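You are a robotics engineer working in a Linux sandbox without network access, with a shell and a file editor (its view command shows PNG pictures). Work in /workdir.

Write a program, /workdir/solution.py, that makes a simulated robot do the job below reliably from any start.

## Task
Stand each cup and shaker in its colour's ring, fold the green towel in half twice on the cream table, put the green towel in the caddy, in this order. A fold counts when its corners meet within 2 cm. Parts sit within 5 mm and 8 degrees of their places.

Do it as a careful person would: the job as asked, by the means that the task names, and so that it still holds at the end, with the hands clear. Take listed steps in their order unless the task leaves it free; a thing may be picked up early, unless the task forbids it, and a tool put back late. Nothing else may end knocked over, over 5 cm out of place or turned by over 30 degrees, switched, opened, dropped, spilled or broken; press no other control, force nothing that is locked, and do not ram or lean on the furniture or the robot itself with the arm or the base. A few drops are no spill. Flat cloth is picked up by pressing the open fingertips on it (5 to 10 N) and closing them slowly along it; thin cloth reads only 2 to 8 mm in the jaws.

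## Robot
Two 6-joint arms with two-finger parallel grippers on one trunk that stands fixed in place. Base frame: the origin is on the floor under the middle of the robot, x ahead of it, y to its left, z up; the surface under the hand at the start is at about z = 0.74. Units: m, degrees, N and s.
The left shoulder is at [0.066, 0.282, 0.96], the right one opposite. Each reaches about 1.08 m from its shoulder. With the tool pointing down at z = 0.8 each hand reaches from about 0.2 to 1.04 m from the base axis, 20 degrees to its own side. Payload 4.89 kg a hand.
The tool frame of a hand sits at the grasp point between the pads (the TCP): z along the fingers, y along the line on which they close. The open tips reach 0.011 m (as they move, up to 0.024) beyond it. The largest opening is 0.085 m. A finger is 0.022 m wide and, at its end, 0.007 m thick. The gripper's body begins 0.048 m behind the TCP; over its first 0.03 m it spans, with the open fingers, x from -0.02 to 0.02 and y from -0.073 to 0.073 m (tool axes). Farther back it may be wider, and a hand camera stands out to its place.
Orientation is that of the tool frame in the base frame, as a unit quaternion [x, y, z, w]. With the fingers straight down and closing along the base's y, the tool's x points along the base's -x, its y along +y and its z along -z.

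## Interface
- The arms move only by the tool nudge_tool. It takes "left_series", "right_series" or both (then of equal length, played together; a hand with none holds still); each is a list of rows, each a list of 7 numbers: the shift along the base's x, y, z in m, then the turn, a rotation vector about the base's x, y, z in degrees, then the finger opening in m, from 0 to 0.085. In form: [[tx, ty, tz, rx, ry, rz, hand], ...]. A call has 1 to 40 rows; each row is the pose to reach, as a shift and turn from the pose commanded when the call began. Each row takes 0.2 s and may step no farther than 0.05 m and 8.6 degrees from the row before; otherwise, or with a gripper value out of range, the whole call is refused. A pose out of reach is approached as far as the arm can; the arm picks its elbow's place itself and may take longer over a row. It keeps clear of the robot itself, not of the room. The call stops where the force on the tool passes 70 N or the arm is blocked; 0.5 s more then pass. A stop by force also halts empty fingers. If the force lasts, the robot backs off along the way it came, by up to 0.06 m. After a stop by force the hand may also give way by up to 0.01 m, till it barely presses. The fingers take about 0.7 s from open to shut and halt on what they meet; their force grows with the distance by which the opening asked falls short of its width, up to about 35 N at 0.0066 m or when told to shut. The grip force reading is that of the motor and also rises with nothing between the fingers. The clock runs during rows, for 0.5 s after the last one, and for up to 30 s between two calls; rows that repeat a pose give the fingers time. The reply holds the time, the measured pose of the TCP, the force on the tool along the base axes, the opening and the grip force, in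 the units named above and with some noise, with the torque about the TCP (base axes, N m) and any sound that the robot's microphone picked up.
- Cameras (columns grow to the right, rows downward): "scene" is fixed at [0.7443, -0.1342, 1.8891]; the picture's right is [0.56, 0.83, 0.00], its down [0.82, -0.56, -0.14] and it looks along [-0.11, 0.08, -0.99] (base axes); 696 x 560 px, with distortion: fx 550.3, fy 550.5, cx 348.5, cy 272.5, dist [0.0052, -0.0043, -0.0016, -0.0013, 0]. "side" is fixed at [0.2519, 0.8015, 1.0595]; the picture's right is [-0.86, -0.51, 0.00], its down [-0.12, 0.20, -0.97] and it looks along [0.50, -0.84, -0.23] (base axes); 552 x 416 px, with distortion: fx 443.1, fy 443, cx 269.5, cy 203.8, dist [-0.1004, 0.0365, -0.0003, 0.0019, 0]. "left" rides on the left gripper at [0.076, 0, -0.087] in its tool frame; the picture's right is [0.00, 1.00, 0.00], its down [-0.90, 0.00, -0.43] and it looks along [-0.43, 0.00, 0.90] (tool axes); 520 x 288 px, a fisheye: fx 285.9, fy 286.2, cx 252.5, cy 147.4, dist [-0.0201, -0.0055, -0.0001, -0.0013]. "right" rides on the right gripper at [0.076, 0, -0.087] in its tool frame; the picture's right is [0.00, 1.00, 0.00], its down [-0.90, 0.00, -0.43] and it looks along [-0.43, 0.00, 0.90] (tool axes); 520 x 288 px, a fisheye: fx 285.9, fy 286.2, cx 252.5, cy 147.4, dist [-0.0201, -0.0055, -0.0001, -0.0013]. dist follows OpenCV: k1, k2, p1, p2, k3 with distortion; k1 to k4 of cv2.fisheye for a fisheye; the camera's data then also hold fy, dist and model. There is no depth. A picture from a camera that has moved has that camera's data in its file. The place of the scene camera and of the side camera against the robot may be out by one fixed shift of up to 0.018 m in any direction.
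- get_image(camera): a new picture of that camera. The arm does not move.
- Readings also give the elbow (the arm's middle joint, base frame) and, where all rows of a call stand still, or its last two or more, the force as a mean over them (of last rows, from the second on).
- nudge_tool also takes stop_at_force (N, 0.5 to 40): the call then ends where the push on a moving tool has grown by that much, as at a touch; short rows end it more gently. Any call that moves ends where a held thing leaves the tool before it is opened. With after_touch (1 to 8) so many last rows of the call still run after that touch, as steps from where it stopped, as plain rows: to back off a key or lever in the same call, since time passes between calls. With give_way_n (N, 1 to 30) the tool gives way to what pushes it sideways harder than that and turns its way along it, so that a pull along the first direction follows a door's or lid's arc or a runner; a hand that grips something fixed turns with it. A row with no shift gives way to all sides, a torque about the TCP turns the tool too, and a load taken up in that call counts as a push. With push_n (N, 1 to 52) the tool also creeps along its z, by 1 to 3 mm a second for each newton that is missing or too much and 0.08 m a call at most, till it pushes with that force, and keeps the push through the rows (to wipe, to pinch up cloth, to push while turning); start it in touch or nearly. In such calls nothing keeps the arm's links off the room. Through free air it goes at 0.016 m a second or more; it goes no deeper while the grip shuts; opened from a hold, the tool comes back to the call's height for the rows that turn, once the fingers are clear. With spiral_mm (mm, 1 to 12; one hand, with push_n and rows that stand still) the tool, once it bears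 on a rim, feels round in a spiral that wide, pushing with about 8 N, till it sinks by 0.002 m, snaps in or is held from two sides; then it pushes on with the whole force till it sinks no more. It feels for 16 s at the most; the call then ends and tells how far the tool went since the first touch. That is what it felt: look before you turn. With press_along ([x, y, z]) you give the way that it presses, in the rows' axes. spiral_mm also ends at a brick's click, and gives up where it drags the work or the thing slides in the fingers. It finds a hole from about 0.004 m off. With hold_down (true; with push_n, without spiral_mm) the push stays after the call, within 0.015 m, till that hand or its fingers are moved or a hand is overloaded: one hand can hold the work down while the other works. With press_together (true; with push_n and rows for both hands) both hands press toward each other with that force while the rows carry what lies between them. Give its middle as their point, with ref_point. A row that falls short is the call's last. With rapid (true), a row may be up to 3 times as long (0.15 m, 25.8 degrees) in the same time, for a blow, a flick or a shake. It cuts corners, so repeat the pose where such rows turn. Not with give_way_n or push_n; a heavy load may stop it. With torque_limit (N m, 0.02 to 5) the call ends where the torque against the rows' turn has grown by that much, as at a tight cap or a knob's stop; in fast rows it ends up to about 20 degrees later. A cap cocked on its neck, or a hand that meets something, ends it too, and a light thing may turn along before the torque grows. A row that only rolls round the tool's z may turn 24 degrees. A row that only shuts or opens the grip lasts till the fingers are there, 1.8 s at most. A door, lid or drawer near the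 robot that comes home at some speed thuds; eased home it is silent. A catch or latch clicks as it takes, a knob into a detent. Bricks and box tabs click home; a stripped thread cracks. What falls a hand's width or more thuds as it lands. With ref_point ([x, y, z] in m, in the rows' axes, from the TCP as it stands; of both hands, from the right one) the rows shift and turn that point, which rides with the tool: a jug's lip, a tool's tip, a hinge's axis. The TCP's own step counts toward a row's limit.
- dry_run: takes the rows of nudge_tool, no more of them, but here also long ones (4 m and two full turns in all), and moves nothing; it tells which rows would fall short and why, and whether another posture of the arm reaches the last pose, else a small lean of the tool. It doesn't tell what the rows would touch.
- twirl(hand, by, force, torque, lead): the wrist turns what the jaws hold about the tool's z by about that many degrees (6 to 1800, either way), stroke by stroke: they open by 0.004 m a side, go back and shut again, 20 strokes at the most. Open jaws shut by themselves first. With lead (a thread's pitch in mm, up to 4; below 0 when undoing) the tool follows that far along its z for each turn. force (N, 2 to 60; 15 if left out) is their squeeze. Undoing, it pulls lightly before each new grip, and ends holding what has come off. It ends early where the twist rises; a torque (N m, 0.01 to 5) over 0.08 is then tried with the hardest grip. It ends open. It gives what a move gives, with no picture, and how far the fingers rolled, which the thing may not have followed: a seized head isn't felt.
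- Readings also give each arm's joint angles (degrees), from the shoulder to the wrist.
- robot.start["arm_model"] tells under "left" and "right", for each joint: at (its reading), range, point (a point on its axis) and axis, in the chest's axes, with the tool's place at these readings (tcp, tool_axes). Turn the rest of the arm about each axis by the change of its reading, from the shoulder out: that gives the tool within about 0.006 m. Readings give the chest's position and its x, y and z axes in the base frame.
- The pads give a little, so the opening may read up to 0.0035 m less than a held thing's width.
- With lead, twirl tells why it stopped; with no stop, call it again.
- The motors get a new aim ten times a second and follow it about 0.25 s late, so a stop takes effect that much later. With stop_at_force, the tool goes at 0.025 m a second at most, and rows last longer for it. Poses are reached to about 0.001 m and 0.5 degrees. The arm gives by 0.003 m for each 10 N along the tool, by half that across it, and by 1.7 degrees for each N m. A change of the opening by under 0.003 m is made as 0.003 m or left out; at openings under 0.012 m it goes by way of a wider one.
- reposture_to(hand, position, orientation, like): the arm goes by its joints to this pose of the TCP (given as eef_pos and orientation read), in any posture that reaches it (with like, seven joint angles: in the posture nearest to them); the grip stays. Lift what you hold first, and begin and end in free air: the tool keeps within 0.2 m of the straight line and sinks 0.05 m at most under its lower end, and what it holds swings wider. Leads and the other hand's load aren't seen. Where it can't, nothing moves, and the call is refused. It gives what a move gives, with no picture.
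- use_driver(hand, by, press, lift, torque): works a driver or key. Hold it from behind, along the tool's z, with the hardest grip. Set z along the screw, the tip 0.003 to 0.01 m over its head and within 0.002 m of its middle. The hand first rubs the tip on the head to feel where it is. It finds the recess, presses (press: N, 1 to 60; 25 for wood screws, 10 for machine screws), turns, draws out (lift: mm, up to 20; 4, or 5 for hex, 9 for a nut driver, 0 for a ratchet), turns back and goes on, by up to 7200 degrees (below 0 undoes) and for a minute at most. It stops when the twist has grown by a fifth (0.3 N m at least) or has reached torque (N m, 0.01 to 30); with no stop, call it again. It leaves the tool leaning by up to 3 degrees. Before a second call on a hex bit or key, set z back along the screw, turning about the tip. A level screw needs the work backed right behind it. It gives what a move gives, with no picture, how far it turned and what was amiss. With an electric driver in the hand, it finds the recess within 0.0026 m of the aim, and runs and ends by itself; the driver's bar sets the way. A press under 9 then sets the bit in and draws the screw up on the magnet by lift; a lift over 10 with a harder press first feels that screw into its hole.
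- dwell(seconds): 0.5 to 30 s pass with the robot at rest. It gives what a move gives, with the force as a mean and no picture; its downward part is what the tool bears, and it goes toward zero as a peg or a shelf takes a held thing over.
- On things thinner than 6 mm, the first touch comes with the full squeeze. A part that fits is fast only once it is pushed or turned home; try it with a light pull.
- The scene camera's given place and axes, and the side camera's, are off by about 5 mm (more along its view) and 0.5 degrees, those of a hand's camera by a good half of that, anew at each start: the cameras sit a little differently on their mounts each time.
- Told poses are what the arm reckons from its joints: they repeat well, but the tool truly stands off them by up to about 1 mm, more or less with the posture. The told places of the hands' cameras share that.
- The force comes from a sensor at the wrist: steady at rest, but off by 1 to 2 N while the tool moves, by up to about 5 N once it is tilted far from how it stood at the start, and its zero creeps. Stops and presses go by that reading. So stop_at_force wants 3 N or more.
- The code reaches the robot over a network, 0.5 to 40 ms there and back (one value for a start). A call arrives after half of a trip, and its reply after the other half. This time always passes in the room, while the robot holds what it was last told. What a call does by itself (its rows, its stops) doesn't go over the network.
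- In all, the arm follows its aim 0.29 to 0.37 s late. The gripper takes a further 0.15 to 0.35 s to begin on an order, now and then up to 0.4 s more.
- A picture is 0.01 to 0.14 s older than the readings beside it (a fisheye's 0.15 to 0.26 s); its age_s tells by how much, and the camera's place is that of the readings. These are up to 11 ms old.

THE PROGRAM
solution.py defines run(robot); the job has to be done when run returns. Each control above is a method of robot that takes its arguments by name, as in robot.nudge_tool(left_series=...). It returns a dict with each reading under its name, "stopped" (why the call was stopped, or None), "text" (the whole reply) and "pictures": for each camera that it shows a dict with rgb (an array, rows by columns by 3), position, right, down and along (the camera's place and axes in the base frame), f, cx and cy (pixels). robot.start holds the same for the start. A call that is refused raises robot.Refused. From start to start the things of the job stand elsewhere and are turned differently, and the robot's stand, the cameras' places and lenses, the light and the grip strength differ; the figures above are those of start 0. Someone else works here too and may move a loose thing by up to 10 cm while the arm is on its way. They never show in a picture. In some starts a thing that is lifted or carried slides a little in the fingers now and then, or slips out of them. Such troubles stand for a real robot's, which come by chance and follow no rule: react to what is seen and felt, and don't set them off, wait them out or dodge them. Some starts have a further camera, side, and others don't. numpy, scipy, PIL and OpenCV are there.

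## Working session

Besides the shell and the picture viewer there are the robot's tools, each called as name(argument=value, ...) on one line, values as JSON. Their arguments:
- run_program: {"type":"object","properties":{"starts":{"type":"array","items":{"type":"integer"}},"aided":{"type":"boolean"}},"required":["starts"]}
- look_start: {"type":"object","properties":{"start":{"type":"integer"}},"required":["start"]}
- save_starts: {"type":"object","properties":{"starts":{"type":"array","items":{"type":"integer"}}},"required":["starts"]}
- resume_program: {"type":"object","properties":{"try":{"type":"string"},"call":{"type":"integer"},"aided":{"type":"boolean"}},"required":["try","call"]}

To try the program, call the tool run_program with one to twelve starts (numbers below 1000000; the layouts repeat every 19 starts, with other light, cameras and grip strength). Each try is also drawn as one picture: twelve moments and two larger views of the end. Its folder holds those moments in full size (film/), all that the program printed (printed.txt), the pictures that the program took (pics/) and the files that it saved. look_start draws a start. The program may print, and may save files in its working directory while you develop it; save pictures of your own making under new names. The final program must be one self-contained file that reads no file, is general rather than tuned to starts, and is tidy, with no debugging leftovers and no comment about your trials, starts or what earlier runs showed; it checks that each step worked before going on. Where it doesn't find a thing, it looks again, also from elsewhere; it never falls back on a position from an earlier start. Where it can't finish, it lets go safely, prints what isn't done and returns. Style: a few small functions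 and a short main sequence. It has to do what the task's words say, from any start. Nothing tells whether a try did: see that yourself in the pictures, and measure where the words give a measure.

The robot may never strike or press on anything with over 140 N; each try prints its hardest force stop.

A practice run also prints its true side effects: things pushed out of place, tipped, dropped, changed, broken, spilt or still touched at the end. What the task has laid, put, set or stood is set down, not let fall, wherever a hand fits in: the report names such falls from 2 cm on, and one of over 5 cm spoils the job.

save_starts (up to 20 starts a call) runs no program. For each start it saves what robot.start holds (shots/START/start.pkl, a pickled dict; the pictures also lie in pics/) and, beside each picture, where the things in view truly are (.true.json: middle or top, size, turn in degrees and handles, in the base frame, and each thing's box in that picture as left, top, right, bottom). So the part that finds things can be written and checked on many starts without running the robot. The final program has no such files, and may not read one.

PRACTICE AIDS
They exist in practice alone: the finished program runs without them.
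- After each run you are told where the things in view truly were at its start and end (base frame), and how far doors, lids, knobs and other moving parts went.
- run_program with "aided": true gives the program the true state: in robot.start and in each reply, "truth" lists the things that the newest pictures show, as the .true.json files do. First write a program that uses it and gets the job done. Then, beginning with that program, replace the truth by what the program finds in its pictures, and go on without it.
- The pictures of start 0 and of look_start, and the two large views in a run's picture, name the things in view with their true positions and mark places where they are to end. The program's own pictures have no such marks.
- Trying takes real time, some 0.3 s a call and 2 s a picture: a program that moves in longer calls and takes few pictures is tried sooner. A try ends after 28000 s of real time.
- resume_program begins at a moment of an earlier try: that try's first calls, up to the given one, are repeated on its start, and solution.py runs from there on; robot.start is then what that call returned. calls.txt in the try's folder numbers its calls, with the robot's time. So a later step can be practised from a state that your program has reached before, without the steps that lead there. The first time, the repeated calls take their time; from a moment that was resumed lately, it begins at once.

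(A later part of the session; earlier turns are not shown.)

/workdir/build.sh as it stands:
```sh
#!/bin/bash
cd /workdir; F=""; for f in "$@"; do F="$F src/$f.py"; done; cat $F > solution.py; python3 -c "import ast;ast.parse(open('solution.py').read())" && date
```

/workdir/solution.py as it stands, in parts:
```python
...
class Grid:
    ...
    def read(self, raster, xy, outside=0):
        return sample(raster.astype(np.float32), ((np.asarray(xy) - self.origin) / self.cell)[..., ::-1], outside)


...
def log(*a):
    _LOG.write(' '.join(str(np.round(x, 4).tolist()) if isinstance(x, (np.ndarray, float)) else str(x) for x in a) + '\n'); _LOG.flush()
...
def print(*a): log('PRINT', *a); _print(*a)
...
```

```bash
cd /workdir; cat > t_w2.py <<'E'
import glob,re
for f in sorted(glob.glob('runs/02[5-9]_start*/log.txt')):
    L=open(f).read().split('\n'); last=None; infold=False; lean=None
    for i,l in enumerate(L):
        if l.startswith('== '): infold='fold' in l
        if l.startswith('#') and 'dwell' in l and infold:
            w=re.findall(r' w(0\.\d+)',l)
            if len(w)==2 and float(w[0])<0.02 and lean is None: lean=w
        if l.startswith('#') and 'nudge' in l and infold:
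            w=re.findall(r'([lr]) \[[^,]*, [^,]*, ([\d.]+)\] F\[[^\]]*\] w(0\.\d+)',l)
            if len(w)==2 and float(w[0][2])<0.02 and float(w[0][1])>0.774 and last is None: last=[x[2] for x in w]
        if l.startswith('STATE 2') and 'stowed' not in l: print(f[5:17],last,lean,l[8:].replace(', ',' ')); last=lean=None
        elif l.startswith('STATE'): last=lean=None
E
python3 t_w2.py; for r in 025 026 027 028 029; do grep -h '^FOLD_\(OPEN\|INSET\|LEANS\)' $(ls runs/${r}_start*/solution.py | head -1) | tr '\n' ' '; echo; done
```

```text
025_start0/l ['0.0035', '0.0045'] ['0.0035', '0.0045'] area 1.03 [7 3 1 3] [-3 0 -1 6] true [29 6 25 20 22 19] z [4 11 4 0]
025_start1/l ['0.0055', '0.0048'] ['0.0055', '0.0048'] area 0.90 [26 12 4 6] [6 -14 -14 -11] true [9 48 40 30 33 47] z [8 4 0 15]
025_start2/l ['0.0028', '0.0036'] ['0.0028', '0.0036'] area 1.00 [7 0 12 6] [-7 -2 -2 5] true [41 5 47 40 47 41] z [5 31 0 2]
025_start5/l ['0.0024', '0.0041'] ['0.0024', '0.0041'] area 1.12 [32 11 6 20] [11 5 22 7] true [189 117 191 61 218 58] z [11 0 4 12]
025_start6/l ['0.0032', '0.0044'] ['0.0032', '0.0044'] area 1.03 [4 3 7 7] [-8 7 -8 10] true [23 13 28 39 35 39] z [9 3 4 3]
025_start8/l ['0.0037', '0.0044'] ['0.0037', '0.0044'] area 1.03 [4 6 9 11] [0 2 -3 12] true [14 24 17 25 24 24] z [3 12 0 9]
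026_start0/l ['0.0035', '0.0040'] ['0.0035', '0.0040'] area 1.06 [15 17 6 2] [20 2 3 4] true [20 50 34 3 22 49] z [4 2 0 0]
026_start1/l ['0.0112', '0.0121'] ['0.0112', '0.0048'] area 1.21 [81 14 3 4] [28 4 -12 95] true [102 115 30 16 99 122] z [1 1 0 0]
026_start10/ ['0.0044', '0.0040'] ['0.0040', '0.0036'] area 1.08 [4 27 12 7] [15 11 2 8] true [16 8 15 23 22 21] z [6 8 0 1]
026_start12/ ['0.0041', '0.0032'] ['0.0035', '0.0032'] area 1.05 [5 0 18 4] [-21 12 4 16] true [17 35 28 9 25 34] z [1 1 0 0]
026_start14/ ['0.0096', '0.0044'] ['0.0088', '0.0044'] area 1.04 [10 7 2 5] [2 4 -13 13] true [30 14 3 17 15 30] z [3 5 0 1]
026_start16/ ['0.0053', '0.0040'] ['0.0048', '0.0040'] area 1.02 [4 2 2 2] [1 -1 -3 2] true [6 8 17 8 11 16] z [5 4 2 0]
026_start5/l ['0.0119', '0.0044'] ['0.0119', '0.0044'] area 1.16 [5 48 6 9] [-18 56 10 6] true [105 82 36 71 59 139] z [1 0 0 0]
026_start6/l ['0.0040', '0.0123'] ['0.0036', '0.0120'] area 1.01 [8 16 1 3] [16 -4 -2 -4] true [25 26 14 10 15 36] z [4 1 1 0]
026_start9/l ['0.0049', '0.0056'] ['0.0049', '0.0053'] area 1.04 [3 3 5 7] [-2 4 6 3] true [7 10 16 1 8 12] z [10 3 2 0]
027_start0/l None None True area 1.03 [8 2 2 3] [2 3 2 4] true [3 16 19 5 5 20] z [4 2 0 0]
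027_start15/ None None False area 1.04 [8 12 10 6] [5 7 6 4] true [21 11 3 17 11 22] z [0 0 9 2]
027_start17/ None None True area 1.04 [2 7 6 6] [-1 8 3 5] true [7 18 13 4 9 18] z [6 2 0 0]
027_start18/ None None False area 0.93 [7 15 10 7] [-12 9 -30 5] true [38 50 7 51 54 41] z [2 0 5 0]
027_start3/l None None False area 1.02 [7 16 1 4] [9 6 -13 11] true [19 11 4 15 12 21] z [0 0 8 3]
027_start4/l None None False area 1.04 [9 11 13 6] [3 5 7 9] true [20 15 3 18 17 21] z [0 0 14 2]
027_start5/l None None True area 1.03 [7 2 6 5] [3 3 1 6] true [5 21 22 2 7 21] z [9 4 2 3]
027_start6/l None None False area 1.13 [57 9 5 5] [13 5 -6 53] true [131 88 13 52 79 140] z [3 1 0 0]
028_start57/ ['0.0045', '0.0019'] ['0.0045', '0.0019'] fold area 1.03 [10 18 11 6] [5 10 1 9] true [11 12 5 10 17 9] z [1 5 1 0]
028_start59/ ['0.0052', '0.0040'] ['0.0048', '0.0040'] fold area 1.01 [7 6 11 6] [-2 6 -2 6] true [8 10 13 7 6 16] z [7 2 1 0]
028_start59/ ['0.0052', '0.0052'] ['0.0044', '0.0048'] fold area 1.07 [11 10 12 4] [4 5 4 14] true [18 19 6 8 18 20] z [6 8 0 1]
028_start61/ ['0.0029', '0.0043'] ['0.0029', '0.0031'] fold area 1.29 [105 29 10 11] [44 31 1 110] true [118 155 11 119 165 113] z [3 0 1 5]
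028_start61/ ['0.0024', '0.0053'] ['0.0024', '0.0048'] fold area 1.15 [73 7 14 8] [-1 18 9 72] true [98 128 63 20 88 143] z [0 1 0 8]
028_start61/ ['0.0024', '0.0036'] ['0.0024', '0.0036'] fold area 1.01 [7 9 18 2] [-8 11 5 4] true [20 6 6 18 6 16] z [0 0 4 3]
028_start62/ ['0.0059', '0.0036'] ['0.0056', '0.0036'] fold area 1.04 [7 6 4 6] [2 3 2 9] true [10 8 10 7 7 14] z [8 2 1 0]
028_start62/ ['0.0056', '0.0050'] ['0.0050', '0.0043'] fold area 1.04 [12 19 8 4] [21 4 -4 6] true [10 17 29 35 41 23] z [15 13 0 14]
028_start64/ ['0.0033', '0.0039'] ['0.0027', '0.0036'] fold area 1.02 [3 8 3 6] [-5 7 2 5] true [10 20 16 2 11 20] z [7 4 2 0]
028_start65/ ['0.0023', '0.0023'] ['0.0023', '0.0023'] fold area 1.46 [8 19 63 57] [77 62 95 19] true [264 184 154 8 268 184] z [3 3 0 12]
028_start65/ ['0.0023', '0.0027'] ['0.0023', '0.0023'] fold area 1.22 [37 46 17 7] [30 51 2 31] true [188 100 11 92 103 187] z [2 0 2 0]
028_start67/ ['0.0029', '0.0026'] ['0.0026', '0.0019'] fold area 1.01 [5 6 15 6] [7 6 -11 6] true [9 15 15 4 11 16] z [10 3 0 0]
028_start69/ ['0.0023', '0.0032'] ['0.0023', '0.0032'] fold area 1.18 [8 39 40 6] [-34 71 8 60] true [207 210 8 13 209 207] z [8 5 6 4]
028_start69/ ['0.0029', '0.0043'] ['0.0029', '0.0043'] fold area 1.03 [5 11 3 7] [-4 3 -4 16] true [16 32 16 8 23 26] z [1 1 1 16]
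028_start70/ ['0.0039', '0.0053'] ['0.0036', '0.0048'] fold area 1.02 [7 12 15 5] [5 6 1 2] true [22 12 9 19 11 25] z [0 0 9 7]
028_start75/ ['0.0023', '0.0056'] ['0.0023', '0.0053'] fold area 1.19 [79 1 15 6] [16 8 3 85] true [93 152 69 5 92 153] z [2 0 2 0]
029_start101 ['0.0043', '0.0041'] ['0.0041', '0.0036'] T area 1.00 [5 4 4 6] [-4 5 -6 5] true [8 4 4 10 7 10] z [2 0 8 5]
029_start104 ['0.0060', '0.0047'] ['0.0047', '0.0045'] T area 1.03 [4 6 7 4] [0 7 0 7] true [12 10 14 3 13 13] z [13 3 1 0]
029_start111 ['0.0035', '0.0043'] ['0.0031', '0.0043'] T area 1.00 [5 3 5 6] [-6 1 -6 9] true [10 5 7 11 13 8] z [4 10 0 2]
029_start76/ ['0.0065', '0.0053'] ['0.0047', '0.0047'] T area 1.02 [5 1 3 4] [1 -1 -2 9] true [7 11 10 4 5 12] z [6 3 2 0]
029_start78/ ['0.0030', '0.0052'] ['0.0030', '0.0048'] T area 1.24 [107 18 4 5] [41 17 -3 104] true [155 90 13 63 97 148] z [11 2 0 0]
029_start81/ ['0.0045', '0.0051'] ['0.0039', '0.0051'] T area 0.98 [8 6 4 5] [-5 5 -12 3] true [6 8 5 13 13 8] z [4 8 0 3]
029_start90/ ['0.0067', '0.0045'] ['0.0060', '0.0045'] T area 0.99 [9 3 3 3] [-8 2 -8 6] true [5 6 5 9 5 10] z [2 0 5 4]
029_start91/ ['0.0036', '0.0040'] ['0.0036', '0.0040'] T area 1.01 [7 8 4 5] [-2 5 -8 5] true [11 7 4 11 7 14] z [2 0 8 4]
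029_start93/ ['0.0060', '0.0052'] ['0.0044', '0.0052'] T area 1.04 [6 4 6 4] [5 4 1 9] true [8 13 12 3 8 15] z [7 3 1 0]
029_start96/ ['0.0026', '0.0026'] ['0.0026', '0.0019'] T area 1.49 [11 15 50 89] [56 53 112 50] true [236 181 167 7 242 176] z [3 3 0 0]


FOLD_LEANS = [30, 50] FOLD_OPENINGS = [0.048, 0.048] FOLD_LEANS[1] = (30, 52)[IDX % 2] FOLD_OPENINGS[1] = (0.046, 0.051)[IDX // 2 % 2] 
FOLD_LEANS = (30, 50) FOLD_OPENINGS = (0.048, 0.051) FOLD_LEANS = ((0, 40)[IDX // 2 % 2], (45, 60)[IDX % 2]) 
FOLD_LEANS = (40, 60) FOLD_OPENINGS = (0.048, 0.051) FOLD_INSETS = (0.014, 0.013) 
```

```bash
cd /workdir; cat > t_res.py <<'E'
import glob
import numpy as np
R=[]
for f in sorted(glob.glob('runs/030_start*/log.txt')):
    for l in open(f):
        if l.startswith('RES {'):
            r=eval(l[4:]); r['s']=f[14:17]; R.append(r)
for w in sorted({r['w'] for r in R}):
    print('w',w)
    for r in R:
        if r['w']==w and r['k']<5: print('  ',r['s'],r['k'],'in',r['inset'],'st',r['stagger'],'F',r['force'],'n',r['steps'],r['widths'],np.ravel(r['d1']),np.ravel(r['d2']),np.ravel(r['left']))
E
python3 t_res.py; for s in 194 196 200 190 198; do tail -1 runs/036_start$s/calls.txt; cat runs/036_start$s/printed.txt; done; ls -l --time-style=full-iso runs/036_start*/film.png runs/036_start190/solution.py | awk '{print $7,$9}'; cat src/exp15.py | head -50
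```

```text
w 40
   114 0 in 9 st -3 F 5.0 n 10 [3.6, 3.6, 3.6, 4.4] [18 18 18 18] [25 26 25 27] [4 4 4 5]
   116 1 in 3 st 3 F 5.0 n 10 [4.4, 3.9, 3.9, 3.6] [-1 18  1 19] [ 4 28  6 28] [ 1 16  2 15]
   116 2 in 3 st 2 F 5.0 n 4 [1.6, 1.6, 1.6, 1.6] [13  6  9  4] [23  6  9  4] [7 4 5 2]
   119 1 in 3 st 7 F 10.5 n 10 [2.3, 2.1, 2.1, 2.7] [15  8 15 -7] [15 15 15 -5] [12 28 12 10]
   119 3 in 9 st 11 F 10.5 n 4 [2.7, 2.7, 2.7, 8.4] [ 50  17  47 -12] [53 36 50 -5] [45 36 42 22]
   120 3 in 9 st -1 F 10.5 n 10 [5.2, 4.4, 4.4, 2.9] [ 1 21  0 25] [ 1 30  0 32] [ 0 29  0 49]
   123 0 in 3 st -2 F 10.5 n 10 [2.3, 2.3, 2.3, 5.2] [18 16 18 16] [23 21 23 20] [ 5 27 -1 27]
   129 2 in 9 st 4 F 5.0 n 4 [0.0, 0.0, 0.0, 1.8] [-18  15 -17  15] [-18  16 -17  15] [ 7 10 15 10]
   130 3 in 3 st -1 F 10.5 n 4 [5.3, 4.3, 4.3, 2.4] [ 2 11  2 18] [ 2 14  2 26] [2 2 2 3]
w 46
   114 2 in 3 st -2 F 10.5 n 4 [3.2, 3.2, 3.2, 0.0] [18 23 17 23] [21 23 21 23] [-2 13 -2 14]
   114 4 in 9 st 0 F 5.0 n 10 [6.8, 6.8, 6.8, 2.8] [10 -2 11 -2] [20  0 24  0] [ 5 -1 -5 -1]
   116 4 in 3 st 3 F 5.0 n 10 [3.6, 2.1, 2.1, 3.6] [20  0  1  0] [23  1 -2  1] [-8  1 -9  0]
   119 4 in 3 st 15 F 10.5 n 10 [6.3, 2.3, 2.3, 3.2] [22  0  0  0] [ 22   0 -15   0] [ 25  -1 -10   0]
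   120 0 in 9 st -2 F 10.5 n 4 [6.8, 6.8, 6.8, 4.0] [11 23 12 23] [20 31 21 32] [-1  9  0 10]
   120 4 in 9 st -3 F 10.5 n 4 [3.6, 2.9, 2.9, 2.0] [26  0  5  0] [30  0  2  0] [10 -1 -1 -1]
   123 4 in 9 st -22 F 5.0 n 10 [2.3, 2.3, 2.3, 3.9] [25 -1 -9 -1] [ 25  -1 -19  -1] [ 14  -1 -11  -1]
   128 1 in 9 st 11 F 5.0 n 4 [2.7, 2.7, 2.7, 2.7] [ 0 18  0 14] [ 0 28  0 13] [-1 13  0 10]
   128 4 in 9 st 14 F 10.5 n 4 [6.1, 6.1, 6.1, 2.7] [17  1 18  0] [26  1 28  0] [-4  1 -2  0]
   129 3 in 3 st 1 F 5.0 n 4 [3.8, 3.8, 3.8, 0.0] [ 0 18  1 23] [ 0 23  1 50] [ -5 -19  -4   3]
   131 0 in 9 st 4 F 10.5 n 10 [6.3, 6.3, 6.3, 4.1] [13 23 13 21] [21 30 21 28] [4 7 4 5]
   131 1 in 3 st 3 F 10.5 n 10 [4.4, 4.4, 4.4, 2.2] [13 13 13 14] [19 21 19 22] [13  1 14  1]
   132 2 in 3 st 2 F 5.0 n 4 [7.2, 7.2, 7.2, 2.9] [13 13 11 12] [20 14 19 12] [-2  1 -2 -1]
   132 4 in 9 st 4 F 10.5 n 10 [4.8, 4.8, 4.8, 6.1] [30  0 27  0] [39  1 37  1] [ 8  1 10  1]
w 51
   116 0 in 9 st 4 F 10.5 n 4 [4.7, 3.1, 3.1, 3.6] [20 19 19 16] [27 26 27 23] [11 11 10  8]
   119 0 in 3 st 7 F 5.0 n 4 [2.1, 2.1, 2.1, 4.8] [16 17 15 16] [23 23 21 23] [20 19 18 19]
   119 2 in 3 st 12 F 5.0 n 10 [3.6, 2.3, 2.3, 3.6] [23 -2 12 -2] [30 -2 14 -2] [ 9 -2  6 -2]
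   120 1 in 3 st -4 F 10.5 n 10 [6.4, 6.0, 6.0, 4.0] [10 23 10 22] [13 33 12 33] [-12   6 -12   7]
   120 2 in 9 st -3 F 5.0 n 4 [4.8, 4.4, 4.4, 4.8] [27 41 27 39] [33 41 33 38] [ 8 27 13 25]
   123 3 in 3 st -1 F 10.5 n 4 [2.3, 2.3, 2.3, 0.0] [ 9 27  3 -2] [ 9 39  3 -3] [ 9 64  3 30]
   129 1 in 9 st 2 F 10.5 n 4 [4.6, 4.6, 4.6, 4.6] [13 20 10 16] [18 27 13 24] [15 16 12 11]
   130 0 in 3 st 1 F 10.5 n 4 [4.1, 1.9, 1.9, 4.8] [18 19 17 19] [20 24 18 20] [ 4 45  2 40]
   130 4 in 3 st 0 F 10.5 n 4 [6.5, 4.1, 4.1, 4.3] [28  1 25  2] [35  1 40  1] [22  1 17  1]
   131 2 in 9 st 3 F 5.0 n 10 [12.9, 12.6, 12.6, 4.1] [14  7 14  3] [20 11 18  5] [17 11 21  6]
   131 3 in 9 st 4 F 5.0 n 4 [4.8, 4.8, 4.8, 10.7] [-1 14 -1 18] [-1 23 -2 28] [-1  7 -1  6]
   132 3 in 9 st 3 F 10.5 n 4 [4.8, 4.5, 4.5, 3.2] [ 2 20  2 11] [ 5 25  4 20] [  4  -5   4 -10]
w 60
   114 1 in 9 st -3 F 5.0 n 10 [11.2, 10.8, 10.8, 3.6] [18 20 17 13] [22 27 21 17] [ 4  3  4 -7]
   114 3 in 3 st -1 F 5.0 n 10 [6.4, 6.0, 6.0, 1.6] [13 27 12 25] [16 38 16 35] [16  5 16  3]
   116 3 in 9 st 2 F 5.0 n 10 [5.2, 4.7, 4.7, 2.9] [ 1 35  0 22] [ 1 47  0 35] [ 1 11  1  1]
   123 1 in 9 st 0 F 5.0 n 10 [3.6, 3.6, 3.6, 2.9] [26 14 21 14] [30 22 23 22] [14  8  7  8]
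   123 2 in 3 st 1 F 10.5 n 4 [10.9, 10.4, 10.4, 3.1] [21  9 17  8] [29  9 20  8] [-10   8  -1   8]
   128 0 in 9 st 10 F 10.5 n 4 [11.1, 10.7, 10.7, 4.8] [21 25 22 23] [26 32 29 30] [ 9 14 11 11]
   128 2 in 3 st 13 F 10.5 n 4 [3.6, 3.6, 3.6, 5.7] [26 21 23 21] [36 21 32 21] [12 16  8 16]
   128 3 in 9 st 14 F 5.0 n 4 [4.4, 4.4, 4.4, 3.6] [-3 21 -2  9] [-5 31 -4 19] [ -5   0  -4 -10]
   129 0 in 9 st 1 F 5.0 n 10 [5.3, 4.9, 4.9, 3.2] [33 21 24 20] [40 27 31 26] [19  1 11  1]
   129 4 in 9 st 4 F 10.5 n 4 [3.5, 3.5, 3.5, 5.9] [33  0 30  0] [34  0 29  0] [13  0  1  0]
   130 1 in 9 st 0 F 5.0 n 10 [4.8, 4.8, 4.8, 3.1] [20 22 20 16] [20 32 21 25] [7 7 7 6]
   130 2 in 9 st -2 F 5.0 n 10 [4.8, 4.8, 4.8, 6.5] [34  2 24  3] [43  2 31  3] [26  3 16  4]
   131 4 in 9 st 3 F 10.5 n 4 [12.6, 12.6, 12.6, 3.0] [27 -1 26 -1] [44 -1 12 -1] [ 1 -3  1 -3]
   132 0 in 3 st -3 F 10.5 n 4 [5.1, 4.8, 4.8, 5.1] [31 20 25 18] [40 25 34 23] [18  3 14  1]
   132 1 in 3 st -1 F 10.5 n 10 [16.8, 8.8, 8.8, 0.0] [12 20 12 17] [13 29 12 17] [13  9 12  1]
973 1984.7 s nudge_tool
Trying again: the purple shaker slipped
Trying again: the towel slipped
Trying again: the towel is tangled
Trying again: the towel's corners do not meet
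Trying again: the towel's corners do not meet
Trying again: the towel is tangled
Trying again: the towel is tangled
Stopped: the towel could not be folded and stowed
Not done: the towel is not folded and in the caddy
1104 2329.5 s nudge_tool
Trying again: the red cup slipped
Trying again: the red cup is not where it was
Trying again: the towel's corners do not meet
Trying again: the towel's corners do not meet
Trying again: the towel is tangled
Trying again: the towel's corners do not meet
Done.
1084 2272.2 s nudge_tool
Trying again: the white shaker slipped
Trying again: the arm was stopped on its way
Trying again: the towel's corners do not meet
Trying again: the towel's corners do not meet
Trying again: the towel's corners do not meet
Trying again: the towel is tangled
Trying again: the towel is tangled
Trying again: the towel is tangled
Stopped: the towel could not be folded and stowed
Not done: the towel is not folded and in the caddy
376 754.0 s nudge_tool
Done.
432 874.2 s nudge_tool
Trying again: the purple shaker slipped
Done.
00:00:00.000000000 runs/036_start190/film.png
06:20:48.188003098 runs/036_start190/solution.py
00:00:00.000000000 runs/036_start191/film.png
00:00:00.000000000 runs/036_start192/film.png
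00:00:00.000000000 runs/036_start193/film.png
00:00:00.000000000 runs/036_start194/film.png
00:00:00.000000000 runs/036_start195/film.png
00:00:00.000000000 runs/036_start196/film.png
00:00:00.000000000 runs/036_start197/film.png
00:00:00.000000000 runs/036_start198/film.png
00:00:00.000000000 runs/036_start199/film.png
00:00:00.000000000 runs/036_start200/film.png
00:00:00.000000000 runs/036_start201/film.png

CUT[0] = 1900
FORCE = [START // 19 % 2 == 1]
log('VAR', FORCE)
_length = Outline.edge_length
def edge_length(s, way):
    r = _length(s, way); log('NOTE edge', way, TAG[0].split('/')[-1], mm(r), 'area %.2f' % (s.area / LONG / SHORT), 'true', apart(tc3(ROOM[0])), 'z', mm(tc3(ROOM[0])[:, 2] - 0.741))
    if FORCE[0] and way == 180: FORCE[0] = False; return 0.0
    return r
Outline.edge_length = edge_length
trace('unroll', 'trail')
```

```bash
cd /workdir; cat t_rej.py; grep -n "def flaws" -A14 src/cloth.py; grep -n "def gaps" -A8 src/cloth.py; grep -n "def corners" -A14 src/cloth.py; grep -n "self.folded" -B12 -A6 src/room.py
```

```text
from off import *
S=load_solution()
ims=[]
for s,n in ((200,456),(196,430),(196,593),(196,1127),(200,671),(190,None),(191,None),(192,None),(193,None),(195,None),(198,None),(201,None)):
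    run=f'036_start{s}'; room=room_of(S,run)
    if n is None:
        ls=sorted(int(f.split('/')[-1].split('_')[0]) for f in glob.glob(f'runs/{run}/pics/*_left.png')); n=ls[-1]
    vs=[view(S,room,run,n),view(S,room,run,n+1)]
    o=S.Outline(vs,room.table)
    g,e=o.flaws(*S.SIZES[2]); print(s,n,np.round(g*1000),np.round(e*1000),np.round(o.corners(),3).tolist())
    G=S.Grid(o.centre,(0.12,0.15),0.001)
    im=np.hstack([G.view(v.picture,v.picture['rgb'],0.744)[:,:,::-1][::-1,::-1] for v in vs[:1]]).copy()
    cv2.putText(im,f'{s} {n}',(4,14),0,0.5,(0,0,255),1); ims.append(cv2.resize(im,None,fx=1.5,fy=1.5))
cv2.imwrite('v/o.png',np.vstack([np.hstack(ims[i:i+4]) for i in range(0,12,4)]))
78:    def flaws(self, long, short):
79-        """How much is missing at each corner, and by how much each side differs from that of such a rectangle."""
80-        corners = self.corners()
81-        return self.gaps(corners), norm(np.roll(corners, -1, axis=0) - corners) - (long, short, long, short)
82-
83-    def edge(self, way):
84-        """The ends, one for each hand, of the edge that faces that way."""
85-        return {h: self.extreme(way - 45 * SIDE[h]) for h in HANDS}
86-
87-    def edge_length(self, way):
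88-        return norm(np.subtract(*self.edge(way).values()))
89-
90-    def ends(self):
91-        """The near and the far ends of its longer sides, each pair from left to right."""
92-        sides = sorted(self.corners().reshape(2, 2, 2), key=lambda side: -side[:, 1].sum())
75:    def gaps(self, spots):
76-        return cKDTree(self.points).query(spots)[0]
77-
78-    def flaws(self, long, short):
79-        """How much is missing at each corner, and by how much each side differs from that of such a rectangle."""
80-        corners = self.corners()
81-        return self.gaps(corners), norm(np.roll(corners, -1, axis=0) - corners) - (long, short, long, short)
82-
83-    def edge(self, way):
61:    def corners(self):
62-        """Where its four straight sides meet, counterclockwise and starting with a longer side."""
63-        body = self.grid.xy[cv2.morphologyEx(self.mask, cv2.MORPH_OPEN, disc(14)) > 0]
64-        box = cv2.boxPoints(cv2.minAreaRect((body if len(body) else self.rim).astype(np.float32))).astype(float)
65-        box = np.roll(box, int(norm(box[1] - box[0]) < norm(box[2] - box[1])), axis=0)
66-        normals, levels = [], []
67-        for a, b in zip(box, np.roll(box, -1, axis=0)):
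68-            along, inside = (self.rim - a) @ unit(b - a), (self.rim - a) @ across(unit(b - a))
69-            side = self.rim[(abs(inside - 0.02) < 0.03) & (abs(along - norm(b - a) / 2) < 0.38 * norm(b - a))]
70-            line = cv2.fitLine(1000 * (side if len(side) > 9 else np.array([a, b])), cv2.DIST_L1, 0, 0.01, 0.01).ravel()
71-            normals.append(across(line[:2]))
72-            levels.append(normals[-1] @ line[2:] / 1000 - np.sign(normals[-1] @ (self.centre - a)) * self.grid.cell / 2)
73-        return np.array([np.linalg.lstsq([normals[i - 1], normals[i]], [levels[i - 1], levels[i]])[0] for i in range(4)], float)
74-
75-    def gaps(self, spots):
6-    """The robot with its cameras calibrated, and what is known about the things on the table."""
7-
8-    def __init__(self, robot):
9-        super().__init__(robot)
10-        pictures = robot.start["pictures"]
11-        self.table = find_table(pictures["scene"])
12-        self.white = table_colours(pictures, self.table)
13-        self.mount = {h: find_mount([pictures[h]], [self.measured(h)]) for h in HANDS}
14-        self.grid = Grid(self.table, TABLE_HALF + 0.02, 0.005)
15-        self.board = self.towel = np.zeros(self.grid.xy.shape[:2], bool)
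16-        self.caddy = self.rings = None
17-        self.loose, self.placed, self.pinches = {}, set(), {}
18:        self.folded = self.stowed = False
19-
20-    def look(self, *cameras):
21-        views = []
22-        for camera, picture in zip(cameras, self.pictures(*cameras)):
23-            hands = {h: opened(self.measured(h), min(self.width(h), FULL_OPEN)) for h in HANDS}
24-            if camera in HANDS:
```

```bash
cd /workdir; ./build.sh core vision pieces caddy move plan room handle cloth towel main; python3 t_rej.py; for r in 026 027 028 029 031 032 035 037; do grep -h 'STATE 2' runs/${r}_start*/log.txt | grep -v stowed | sed "s/^/$r /; s/, / /g"; done | python3 -c "
import sys,re
R=[]
for l in sys.stdin:
    a=[list(map(int,x.split())) for x in re.findall(r'\[([-\d ]+)\]',l)]
    if len(a)<3: continue
    g,e,t=a[:3]
    if max(g)<=23 and max(map(abs,e))<=19: R.append((max(t),l[:3],g,e,t))
for r in sorted(R): print(r)
"
```

```text
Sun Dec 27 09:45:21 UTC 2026
200 456 [ 5. 10. 16.  9.] [ 6.  9. -8.  4.] [[0.377, 0.159], [0.372, -0.083], [0.547, -0.069], [0.547, 0.159]]
196 430 [10.  6.  7.  4.] [-4.  7. -4. 12.] [[0.366, -0.043], [0.378, -0.275], [0.552, -0.275], [0.545, -0.043]]
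196 593 [17.  8.  5.  4.] [22.  3. -5. 10.] [[0.373, -0.036], [0.38, -0.293], [0.549, -0.276], [0.549, -0.046]]
196 1127 [13.  7.  4.  4.] [-1.  3.  4. 15.] [[0.371, -0.034], [0.378, -0.269], [0.547, -0.279], [0.553, -0.038]]
200 671 [13.  5. 31.  4.] [-1. 14. 23.  7.] [[0.373, 0.155], [0.373, -0.08], [0.552, -0.103], [0.547, 0.155]]
190 383 [4. 7. 4. 3.] [2. 4. 2. 8.] [[0.372, 0.109], [0.376, -0.129], [0.547, -0.129], [0.547, 0.109]]
191 422 [5. 2. 4. 5.] [4. 5. 4. 8.] [[0.372, 0.111], [0.376, -0.129], [0.547, -0.129], [0.547, 0.111]]
192 361 [4. 1. 4. 6.] [2. 2. 2. 9.] [[0.371, 0.009], [0.379, -0.229], [0.547, -0.229], [0.547, 0.009]]
193 494 [5. 5. 3. 4.] [-6.  5. -6.  8.] [[0.374, 0.007], [0.378, -0.223], [0.549, -0.223], [0.549, 0.007]]
195 419 [5. 5. 5. 3.] [ 2.  6.  2. 10.] [[0.372, 0.113], [0.377, -0.125], [0.549, -0.125], [0.549, 0.113]]
198 442 [5. 8. 6. 7.] [ 4.  6.  4. 10.] [[0.37, 0.111], [0.375, -0.129], [0.547, -0.129], [0.547, 0.111]]
201 552 [4. 3. 4. 7.] [ 2.  5.  2. 10.] [[0.369, 0.16], [0.378, -0.078], [0.55, -0.074], [0.546, 0.163]]
(8, '037', [2, 3, 7, 5], [0, 6, 0, 1], [5, 5, 6, 2, 4, 8])
(10, '029', [5, 4, 4, 6], [-4, 5, -6, 5], [8, 4, 4, 10, 7, 10])
(10, '029', [9, 3, 3, 3], [-8, 2, -8, 6], [5, 6, 5, 9, 5, 10])
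(10, '031', [6, 6, 9, 6], [1, 8, 4, 8], [10, 5, 9, 3, 10, 8])
(10, '035', [2, 4, 3, 7], [0, 7, 0, 3], [10, 4, 9, 3, 9, 7])
(11, '032', [6, 4, 1, 5], [-3, -9, -6, 6], [10, 9, 4, 7, 6, 11])
(12, '029', [5, 1, 3, 4], [1, -1, -2, 9], [7, 11, 10, 4, 5, 12])
(12, '037', [3, 4, 5, 6], [-3, 3, 1, 4], [5, 9, 8, 4, 4, 12])
(12, '037', [6, 6, 7, 5], [2, 7, 2, 8], [9, 9, 8, 4, 7, 12])
(13, '029', [5, 3, 5, 6], [-6, 1, -6, 9], [10, 5, 7, 11, 13, 8])
(13, '029', [8, 6, 4, 5], [-5, 5, -12, 3], [6, 8, 5, 13, 13, 8])
(14, '028', [7, 6, 4, 6], [2, 3, 2, 9], [10, 8, 10, 7, 7, 14])
(14, '029', [4, 6, 7, 4], [0, 7, 0, 7], [12, 10, 14, 3, 13, 13])
(14, '029', [7, 8, 4, 5], [-2, 5, -8, 5], [11, 7, 4, 11, 7, 14])
(14, '031', [10, 4, 8, 5], [0, 2, -7, 7], [11, 5, 11, 8, 14, 5])
(14, '035', [5, 3, 5, 5], [3, 5, 1, 7], [8, 11, 14, 3, 10, 13])
(15, '029', [6, 4, 6, 4], [5, 4, 1, 9], [8, 13, 12, 3, 8, 15])
(16, '026', [3, 3, 5, 7], [-2, 4, 6, 3], [7, 10, 16, 1, 8, 12])
(16, '028', [5, 6, 15, 6], [7, 6, -11, 6], [9, 15, 15, 4, 11, 16])
(16, '028', [7, 6, 11, 6], [-2, 6, -2, 6], [8, 10, 13, 7, 6, 16])
(16, '032', [5, 1, 3, 6], [2, 3, 2, 9], [10, 9, 10, 6, 16, 4])
(16, '035', [3, 4, 4, 6], [-8, 4, -6, 7], [12, 10, 2, 16, 10, 14])
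(16, '037', [4, 6, 4, 6], [0, 6, 0, 5], [11, 13, 16, 2, 13, 13])
(17, '026', [4, 2, 2, 2], [1, -1, -3, 2], [6, 8, 17, 8, 11, 16])
(17, '028', [10, 18, 11, 6], [5, 10, 1, 9], [11, 12, 5, 10, 17, 9])
(17, '031', [5, 4, 5, 7], [-2, 6, -2, 11], [7, 14, 14, 4, 7, 17])
(17, '037', [6, 6, 5, 7], [-16, 7, -8, 10], [13, 16, 5, 17, 16, 14])
(18, '027', [2, 7, 6, 6], [-1, 8, 3, 5], [7, 18, 13, 4, 9, 18])
(20, '027', [8, 2, 2, 3], [2, 3, 2, 4], [3, 16, 19, 5, 5, 20])
(20, '028', [3, 8, 3, 6], [-5, 7, 2, 5], [10, 20, 16, 2, 11, 20])
(20, '028', [7, 9, 18, 2], [-8, 11, 5, 4], [20, 6, 6, 18, 6, 16])
(20, '028', [11, 10, 12, 4], [4, 5, 4, 14], [18, 19, 6, 8, 18, 20])
(20, '037', [9, 10, 1, 2], [6, 6, -16, 12], [7, 20, 5, 13, 17, 10])
(21, '027', [7, 16, 1, 4], [9, 6, -13, 11], [19, 11, 4, 15, 12, 21])
(21, '027', [9, 11, 13, 6], [3, 5, 7, 9], [20, 15, 3, 18, 17, 21])
(21, '037', [6, 5, 10, 6], [1, -1, -9, 13], [18, 13, 10, 7, 21, 13])
(21, '037', [6, 7, 3, 7], [-9, 2, -2, 6], [8, 18, 4, 14, 21, 6])
(22, '027', [7, 2, 6, 5], [3, 3, 1, 6], [5, 21, 22, 2, 7, 21])
(22, '027', [8, 12, 10, 6], [5, 7, 6, 4], [21, 11, 3, 17, 11, 22])
(25, '028', [7, 12, 15, 5], [5, 6, 1, 2], [22, 12, 9, 19, 11, 25])
(25, '031', [17, 8, 4, 4], [9, 7, -6, 9], [25, 5, 22, 1, 25, 6])
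(25, '032', [16, 6, 4, 4], [-7, -5, 0, 9], [25, 9, 6, 19, 11, 23])
(25, '037', [9, 13, 3, 4], [9, 7, -12, 13], [19, 16, 13, 12, 13, 25])
(26, '031', [14, 6, 9, 6], [-1, 10, -7, 12], [17, 9, 10, 20, 11, 26])
(26, '035', [8, 5, 3, 6], [-1, 4, -2, 16], [11, 26, 16, 7, 18, 20])
(27, '031', [12, 1, 4, 4], [8, 3, 0, 11], [7, 20, 23, 7, 6, 27])
(29, '031', [15, 8, 15, 8], [0, 6, -10, 14], [10, 15, 21, 16, 10, 29])
(30, '026', [10, 7, 2, 5], [2, 4, -13, 13], [30, 14, 3, 17, 15, 30])
(32, '028', [5, 11, 3, 7], [-4, 3, -4, 16], [16, 32, 16, 8, 23, 26])
(32, '035', [14, 6, 8, 5], [-7, 5, 1, 13], [29, 16, 5, 23, 15, 32])
(36, '026', [8, 16, 1, 3], [16, -4, -2, -4], [25, 26, 14, 10, 15, 36])
(36, '037', [16, 5, 3, 5], [-5, 3, -5, 12], [31, 10, 13, 28, 11, 36])
(41, '035', [7, 6, 16, 5], [4, 4, -8, 8], [11, 33, 34, 10, 7, 41])
(46, '037', [10, 5, 21, 7], [2, 3, 8, 12], [11, 13, 38, 38, 46, 32])
(74, '035', [7, 2, 5, 14], [-6, -3, -5, 17], [72, 7, 9, 71, 12, 74])
```

```bash
cd /workdir; for r in 027 028 029 031 032 035 037; do grep -h 'STATE 1' runs/${r}_start*/log.txt | grep -v stowed | sed "s/^/$r /; s/, / /g"; done | python3 -c "
import sys,re
R=[]
for l in sys.stdin:
    a=[list(map(int,x.split())) for x in re.findall(r'\[([-\d ]+)\]',l)]
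    if len(a)<3: continue
    g,e,t=a[:3]
    R.append((sorted(t)[1],l[:3],g,e,t))
print(len(R))
for r in sorted(R):
    if r[0]>15 or max(r[2])>14 or max(map(abs,r[3]))>11: print(r)
"; cat src/handle.py | sed -n 1,400p
```

```text
103
(6, '032', [2, 10, 4, 6], [2, 10, 7, -15], [4, 6, 323, 327, 325, 325])
(6, '032', [5, 5, 2, 1], [6, -12, 8, -5], [6, 5, 337, 332, 333, 336])
(6, '032', [20, 7, 3, 5], [-2, -2, 7, -4], [4, 6, 327, 324, 323, 328])
(9, '028', [1, 5, 2, 1], [6, -11, 5, -16], [9, 7, 336, 335, 336, 335])
(9, '028', [7, 7, 2, 2], [6, -6, 7, -12], [9, 5, 332, 335, 337, 330])
(10, '029', [9, 10, 6, 1], [14, -4, 2, -10], [8, 10, 336, 335, 343, 328])
(11, '027', [8, 10, 0, 1], [13, -11, 6, -8], [11, 8, 337, 338, 343, 332])
(12, '027', [16, 0, 19, 4], [-148, -165, -145, -123], [12, 10, 332, 330, 333, 330])
(12, '028', [4, 3, 3, 1], [4, -9, 4, -14], [12, 11, 336, 335, 338, 334])
(14, '028', [3, 12, 1, 1], [9, -14, 3, -11], [14, 9, 337, 333, 343, 327])
(16, '028', [7, 7, 2, 2], [7, -4, 1, -7], [9, 16, 333, 332, 340, 325])
(17, '028', [4, 7, 3, 1], [3, -7, 3, -8], [17, 11, 334, 338, 339, 334])
(17, '035', [4, 11, 2, 6], [6, -3, 6, -1], [17, 4, 336, 328, 339, 325])
(18, '028', [5, 5, 3, 6], [7, -2, 3, 4], [8, 18, 329, 334, 341, 322])
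(18, '028', [15, 7, 1, 9], [10, -1, 2, -4], [17, 18, 328, 335, 342, 323])
(19, '028', [1, 9, 3, 5], [1, -2, 5, -4], [3, 19, 321, 330, 332, 319])
(19, '031', [7, 6, 3, 3], [9, -10, 3, -6], [9, 19, 327, 336, 341, 322])
(19, '032', [9, 16, 0, 4], [12, -8, 0, -5], [19, 7, 335, 329, 341, 324])
(20, '027', [11, 8, 0, 1], [8, -10, 4, -8], [20, 11, 337, 327, 333, 331])
(21, '035', [2, 6, 4, 1], [6, -1, 5, -6], [21, 6, 338, 330, 336, 333])
(22, '037', [10, 2, 4, 1], [7, -3, 4, -3], [11, 22, 325, 333, 342, 317])
(23, '035', [6, 7, 3, 6], [1, 2, 7, 1], [8, 23, 318, 336, 332, 322])
(24, '027', [16, 7, 1, 1], [3, -9, 5, -7], [24, 7, 334, 330, 331, 333])
(25, '031', [7, 6, 2, 5], [4, -3, 7, -4], [12, 25, 319, 334, 339, 313])
(27, '027', [13, 13, 3, 0], [10, -23, 2, -23], [15, 27, 316, 297, 311, 303])
(28, '031', [5, 8, 10, 1], [6, -2, 3, -2], [3, 28, 328, 337, 339, 326])
(29, '032', [3, 6, 1, 3], [6, 3, -1, -1], [29, 7, 336, 320, 342, 314])
(31, '027', [7, 5, 1, 1], [11, -12, 2, -12], [14, 31, 322, 328, 340, 310])
(32, '028', [5, 9, 1, 1], [8, -17, 7, -4], [10, 32, 316, 332, 338, 310])
(32, '035', [7, 7, 2, 1], [11, -7, 1, -7], [32, 9, 335, 322, 343, 315])
(37, '032', [6, 9, 1, 6], [-10, -22, -7, -5], [26, 37, 304, 311, 297, 320])
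(38, '032', [4, 11, 2, 6], [11, -3, 6, -3], [38, 5, 337, 317, 341, 313])
(38, '032', [23, 15, 5, 4], [6, -5, 6, 2], [38, 16, 322, 319, 332, 309])
(46, '035', [3, 6, 2, 5], [3, 2, 5, 4], [46, 2, 336, 306, 337, 305])
(51, '037', [6, 9, 2, 2], [17, -2, 4, -6], [9, 51, 305, 335, 343, 297])
(72, '029', [7, 8, 3, 3], [0, -1, 0, -4], [7, 72, 289, 331, 334, 286])
(122, '027', [5, 5, 6, 4], [-3, -50, 5, -49], [118, 122, 333, 335, 356, 353])
(283, '027', [38, 4, 19, 1], [5, -80, -79, -90], [283, 250, 315, 334, 437, 351])


# ---------------------------------------------------------------- moving cups and shakers

ORIGIN = pose((0, 0), 0)
SEEN, SEEN_IN_RING, EMPTY_RING = 0.17, 0.11, 0.16


def riding(piece, before, after):
    """Where a held piece is after the hand has gone from one pose to another."""
    turn = rotation(after) * rotation(before).inv()
    return replace(piece, centre=after[:3] + turn.apply(piece.centre - before[:3]), axis=turn.apply(piece.axis))


def taking(q, piece, goal):
    """Where the hand at q has to go to bring a held piece to goal."""
    turn = Rot.align_vectors([goal.axis], [piece.axis])[0]
    return pose_of(goal.centre + turn.apply(q[:3] - piece.centre), turn * rotation(q), q[6], q[5])


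def holds(room, hand, piece):
    return abs(room.width(hand) - 2 * piece.radius + 0.0007) < 0.003


def spare_spot(room, piece):
    """A free place between the arms for setting the piece down and taking it anew."""
    reach = np.min([norm(room.grid.xy - shoulder(h)[:2]) for h in HANDS], axis=0)
    taken = room.towel | (abs(reach - 0.61) > 0.31)
    for other in room.others(piece):
        taken |= norm(room.grid.xy - other.centre[:2]) < 0.03
    merit = np.minimum(room.clearance(taken), 0.13) - 0.1 * norm(room.grid.xy - room.table - (-0.22, 0))
    return room.grid.xy.reshape(-1, 2)[np.argmax(merit)]


def best_move(room, piece, shunned):
    """The cheapest next move for the piece: into its ring, or first to a spare spot, stood up or laid toward the robot."""
    clouds, spot = room.clouds(piece), spare_spot(room, piece)
    goals = (room.seated(piece), piece.resting(spot), piece.resting(spot, piece.lying(180)))
    leaves = {h: [grasps(h, goal, 0.01, room.table, clouds) for goal in goals] for h in HANDS}
    at_ring = min(leaves[h][0][1].min() for h in HANDS)
    waiting = np.inf if at_ring > IMPOSSIBLE and not room.in_caddy(piece.centre[:2]) else 0.0
    extras = (3.0 * (piece.tilt > 45) - min(at_ring, 5), 0.4 + waiting, 1.6 + waiting)
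    moves = []
    for hand in HANDS:
        takes, take_cost = grasps(hand, piece, 0.022, room.table, clouds, shunned)
        for goal, (poses, leave_cost), extra in zip(goals, leaves[hand], extras):
            cost = np.where(take_cost + leave_cost < IMPOSSIBLE, take_cost + leave_cost + extra, np.inf)
            moves.append((cost.min(), hand, piece, goal, takes[np.argmin(cost)], poses[np.argmin(cost)]))
    return min(moves, key=lambda move: move[0])


def look_closely(room, hand, piece):
    """The piece as the hand's camera now shows it."""
    score, seen = seen_at(piece, room.look(hand), room.others(piece))
    if score < (SEEN_IN_RING if piece.sunk else SEEN):
        raise Mishap(f"the {piece.name} is not where it was")
    return seen


def take(room, hand, piece, q):
    """Grips the piece in that pose; returns it as it would be with the hand at ORIGIN."""
    room.go(hand, 0.6 * hover(q) + 0.4 * q)
    if not room.go(hand, q, stop_at_force=6):
        room.grip([hand], 2 * piece.radius - 0.007)
    if room.at[hand][6] > 2 * piece.radius or not holds(room, hand, piece):
        let_go(room, hand, q[6])
        raise Mishap(f"the {piece.name} was not gripped")
    load = riding(piece, room.measured(hand), ORIGIN)
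    return replace(load, centre=load.centre * (1, 0, 1), axis=unit(load.axis * (1, 0, 1)))


def let_go(room, hand, opening):
    room.grip([hand], opening)
    room.go(hand, hover(room.at[hand]))


def low_route(room, hand, load, goal):
    """A way to over the goal that keeps the hand and its load as low as the things on the table allow."""
    corners = route(room.at[hand], over(goal), room.table)[:-1] or [over(room.at[hand]), over(goal)]
    poses = np.vstack([np.linspace(a, b, int(norm(b[:2] - a[:2]) / 0.04) + 2)[:-1] for a, b in zip(corners, corners[1:])] + corners[-1:])
    spheres = np.vstack([hand_spheres(goal[6]), np.pad(DOWN.apply(load.cloud()[::5]), ((0, 0), (0, 1)))])
    centres = poses[:, None, :3] + np.einsum("nij,kj->nki", rotation(poses).as_matrix(), spheres[:, :3])
    heap = at_height(room.grid.xy[room.towel], TABLE_Z + 0.05)
    things = cKDTree(np.vstack([heap, room.caddy.cloud(), *(other.cloud() for other in room.others(load))]))
    lifts = np.arange(0.05, -0.1, -0.01)
    moved = centres + lifts[:, None, None, None] * UP
    gaps = np.minimum(things.query(moved, distance_upper_bound=0.1)[0], moved[..., 2] - TABLE_Z) - spheres[:, 3]
    lowest = np.maximum(np.cumprod(gaps.min(axis=-1) > 0.022, axis=0).sum(axis=0) - 1, 0)
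    return raised(poses, ndimage.maximum_filter1d(lifts[lowest], 5))


def bring(room, hand, load, goal):
    """Carries the load to that pose of the hand, and feels its way down at the end."""
    goal = opened(goal, room.at[hand][6])
    for _ in range(3):
        stop = room.go(hand, *low_route(room, hand, load, goal)) or room.go(hand, goal, stop_at_force=5)
        if not holds(room, hand, load):
            raise Mishap(f"the {load.name} slipped")
        if "left the tool" not in (stop or ""):
            break
    if stop:
        raise Mishap("the arm was stopped on its way")


def look_in_hand(room, hand, load):
    """Measures how the load sits in the fingers, which it may have slid in; returns it and the view."""
    view, q = room.look(hand)[0], room.measured(hand)
    piece, (x, y, z) = riding(load, ORIGIN, q), rotation(q).as_matrix().T
    slides = Grid((0, 0), 0.012, 0.002).xy.reshape(-1, 2) @ (x, z)
    guesses = replace(piece, centre=piece.centre + slides, axis=np.tile(piece.axis, (len(slides), 1)))
    likely = np.argsort(-guesses.match([view], soft=True) * (1 - 0.3 * (norm(slides) / 0.012) ** 2))[:3]
    fits = [piece.moved(slide).fitted([view], 0.002 * np.array([x, z]), np.array([0.006 * y]), (4, 3, 2, 2)) for slide in slides[likely]]
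    return riding(max(fits, key=lambda fit: fit.match([view])), q, ORIGIN), view


def set_down(room, hand, load, goal):
    """Lowers the load onto goal till it bears; on the rim of a ring it feels round for the hole."""
    q = taking(room.at[hand], riding(load, ORIGIN, room.at[hand]), goal)
    room.go(hand, shifted(room.at[hand], q[:2] - room.at[hand][:2]), raised(q, room.at[hand][2] - q[2]), hold=1)
    stop = room.go(hand, raised(q, 0.005), step=0.003, stop_at_force=4)
    if stop and room.at[hand][2] > q[2] + 0.012 and room.in_caddy(goal.centre[:2]) and holds(room, hand, load):
        room.go(hand, room.at[hand], hold=2, push_n=8, spiral_mm=4, press_along=[0, 0, -1])
        room.at[hand] = room.measured(hand)
        stop = room.at[hand][2] > q[2] + 0.018
    if not stop:
        room.go(hand, raised(room.at[hand], q[2] - 0.008 - room.at[hand][2]), step=0.002, stop_at_force=4)
    if not holds(room, hand, load):
        raise Mishap(f"the {load.name} slipped")
    return room.at[hand][2] < q[2] + 0.009


def insert(room, hand, load, q):
    """Brings the load over its ring, measures both, and puts it in."""
    bring(room, hand, load, raised(q, 0.044))
    for _ in range(3):
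        load, view = look_in_hand(room, hand, load)
        hidden = [riding(load, ORIGIN, room.at[hand]), *room.others(load)]
        caddy, agreement = room.caddy.fitted([view.without([piece.cloud() for piece in hidden])])
        if agreement < 0.5:
            break
        room.caddy, above = caddy, room.at[hand]
        if set_down(room, hand, load, room.seated(load)):
            return
        room.go(hand, raised(room.at[hand], above[2] - room.at[hand][2]))
    raise Mishap(f"the {load.name} did not go into its ring")


def put_aside(room, hand, load):
    """Sets what the hand still holds down on a spare spot."""
    q = shifted(room.at[hand], spare_spot(room, load) - room.at[hand][:2])
    held = riding(load, ORIGIN, q)
    q = taking(q, held, held.resting(held.centre, held.axis))
    room.go(hand, *low_route(room, hand, load, raised(q, 0.02)))
    room.go(hand, raised(room.at[hand], q[2] - 0.01 - room.at[hand][2]), step=0.004, stop_at_force=4)
    let_go(room, hand, 2 * load.radius + 0.015)


def move_piece(room, hand, piece, goal, take_at, leave_at):
    """Takes the piece to its goal; if it turns out to lie differently, only notes that."""
    room.park(OTHER[hand])
    if room.travel(hand, hover(take_at)):
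        raise Mishap("the arm was stopped on its way")
    seen = look_closely(room, hand, piece)
    if norm(seen.centre - piece.centre) > 0.02 or seen.axis @ piece.axis < 0.93:
        return room.note(seen)
    load = take(room, hand, seen, taking(take_at, piece, seen))
    room.forget(piece)
    try:
        if goal.sunk:
            insert(room, hand, load, leave_at)
        else:
            bring(room, hand, load, raised(leave_at, 0.02))
            set_down(room, hand, look_in_hand(room, hand, load)[0], goal)
    except Mishap:
        if holds(room, hand, load):
            put_aside(room, hand, load)
        raise
    let_go(room, hand, leave_at[6])
    room.note(look_closely(room, hand, room.seated(piece) if goal.sunk else goal))


def check_rings(room):
    """Looks at the rings again, and notes which pieces stand in them."""
    locate_caddy(room)
    views = look_around(room, room.caddy.world(RINGS.mean(axis=0)), 0.2)
    for piece in [room.seated(piece) for piece in PIECES if views and piece.name not in room.loose]:
        room.forget(piece)
        if seen_at(piece, views, room.others())[0] > EMPTY_RING / len(views):
            room.note(piece)


def recover(room, hand, piece):
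    """After a mishap: lifts the hand clear and forgets what may have been moved; returns where it happened."""
    spot = room.at[hand][:2]
    for other in [piece] + [other for other in room.loose.values() if norm(other.centre[:2] - spot) < 0.25]:
        room.forget(other)
    room.go(hand, over(room.at[hand]))
    if norm(spot - room.caddy.centre) < 0.3:
        check_rings(room)
    return spot


def stand_pieces(room):
    """Moves cups and shakers, always the easiest next, until each is seen standing in its ring."""
    locate_caddy(room)
    hint, shunned, mishaps = None, [], Counter()
    for _ in range(60):
        locate_pieces(room, hint)
        if not room.loose:
            check_rings(room)
            if not room.missing():
                return
            hint = room.caddy.centre
            continue
        moves = [best_move(room, piece, shunned) for piece in room.loose.values()]
        cost, hand, piece, *move = min(moves, key=lambda m: m[0] + 1.0 * (m[2].kind == "shaker") + 0.3 * mishaps[m[2].name])
        try:
            if cost == np.inf:
                raise Mishap(f"no hand can get at the {piece.name}")
            move_piece(room, hand, piece, *move)
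        except Mishap as mishap:
            mishaps[piece.name] += 1
            if mishaps[piece.name] > 7:
                raise
            print("Trying again:", mishap)
            shunned.append(move[1])
            hint = recover(room, hand, piece)
    raise Failed("the cups and shakers do not stay where they are put")
```

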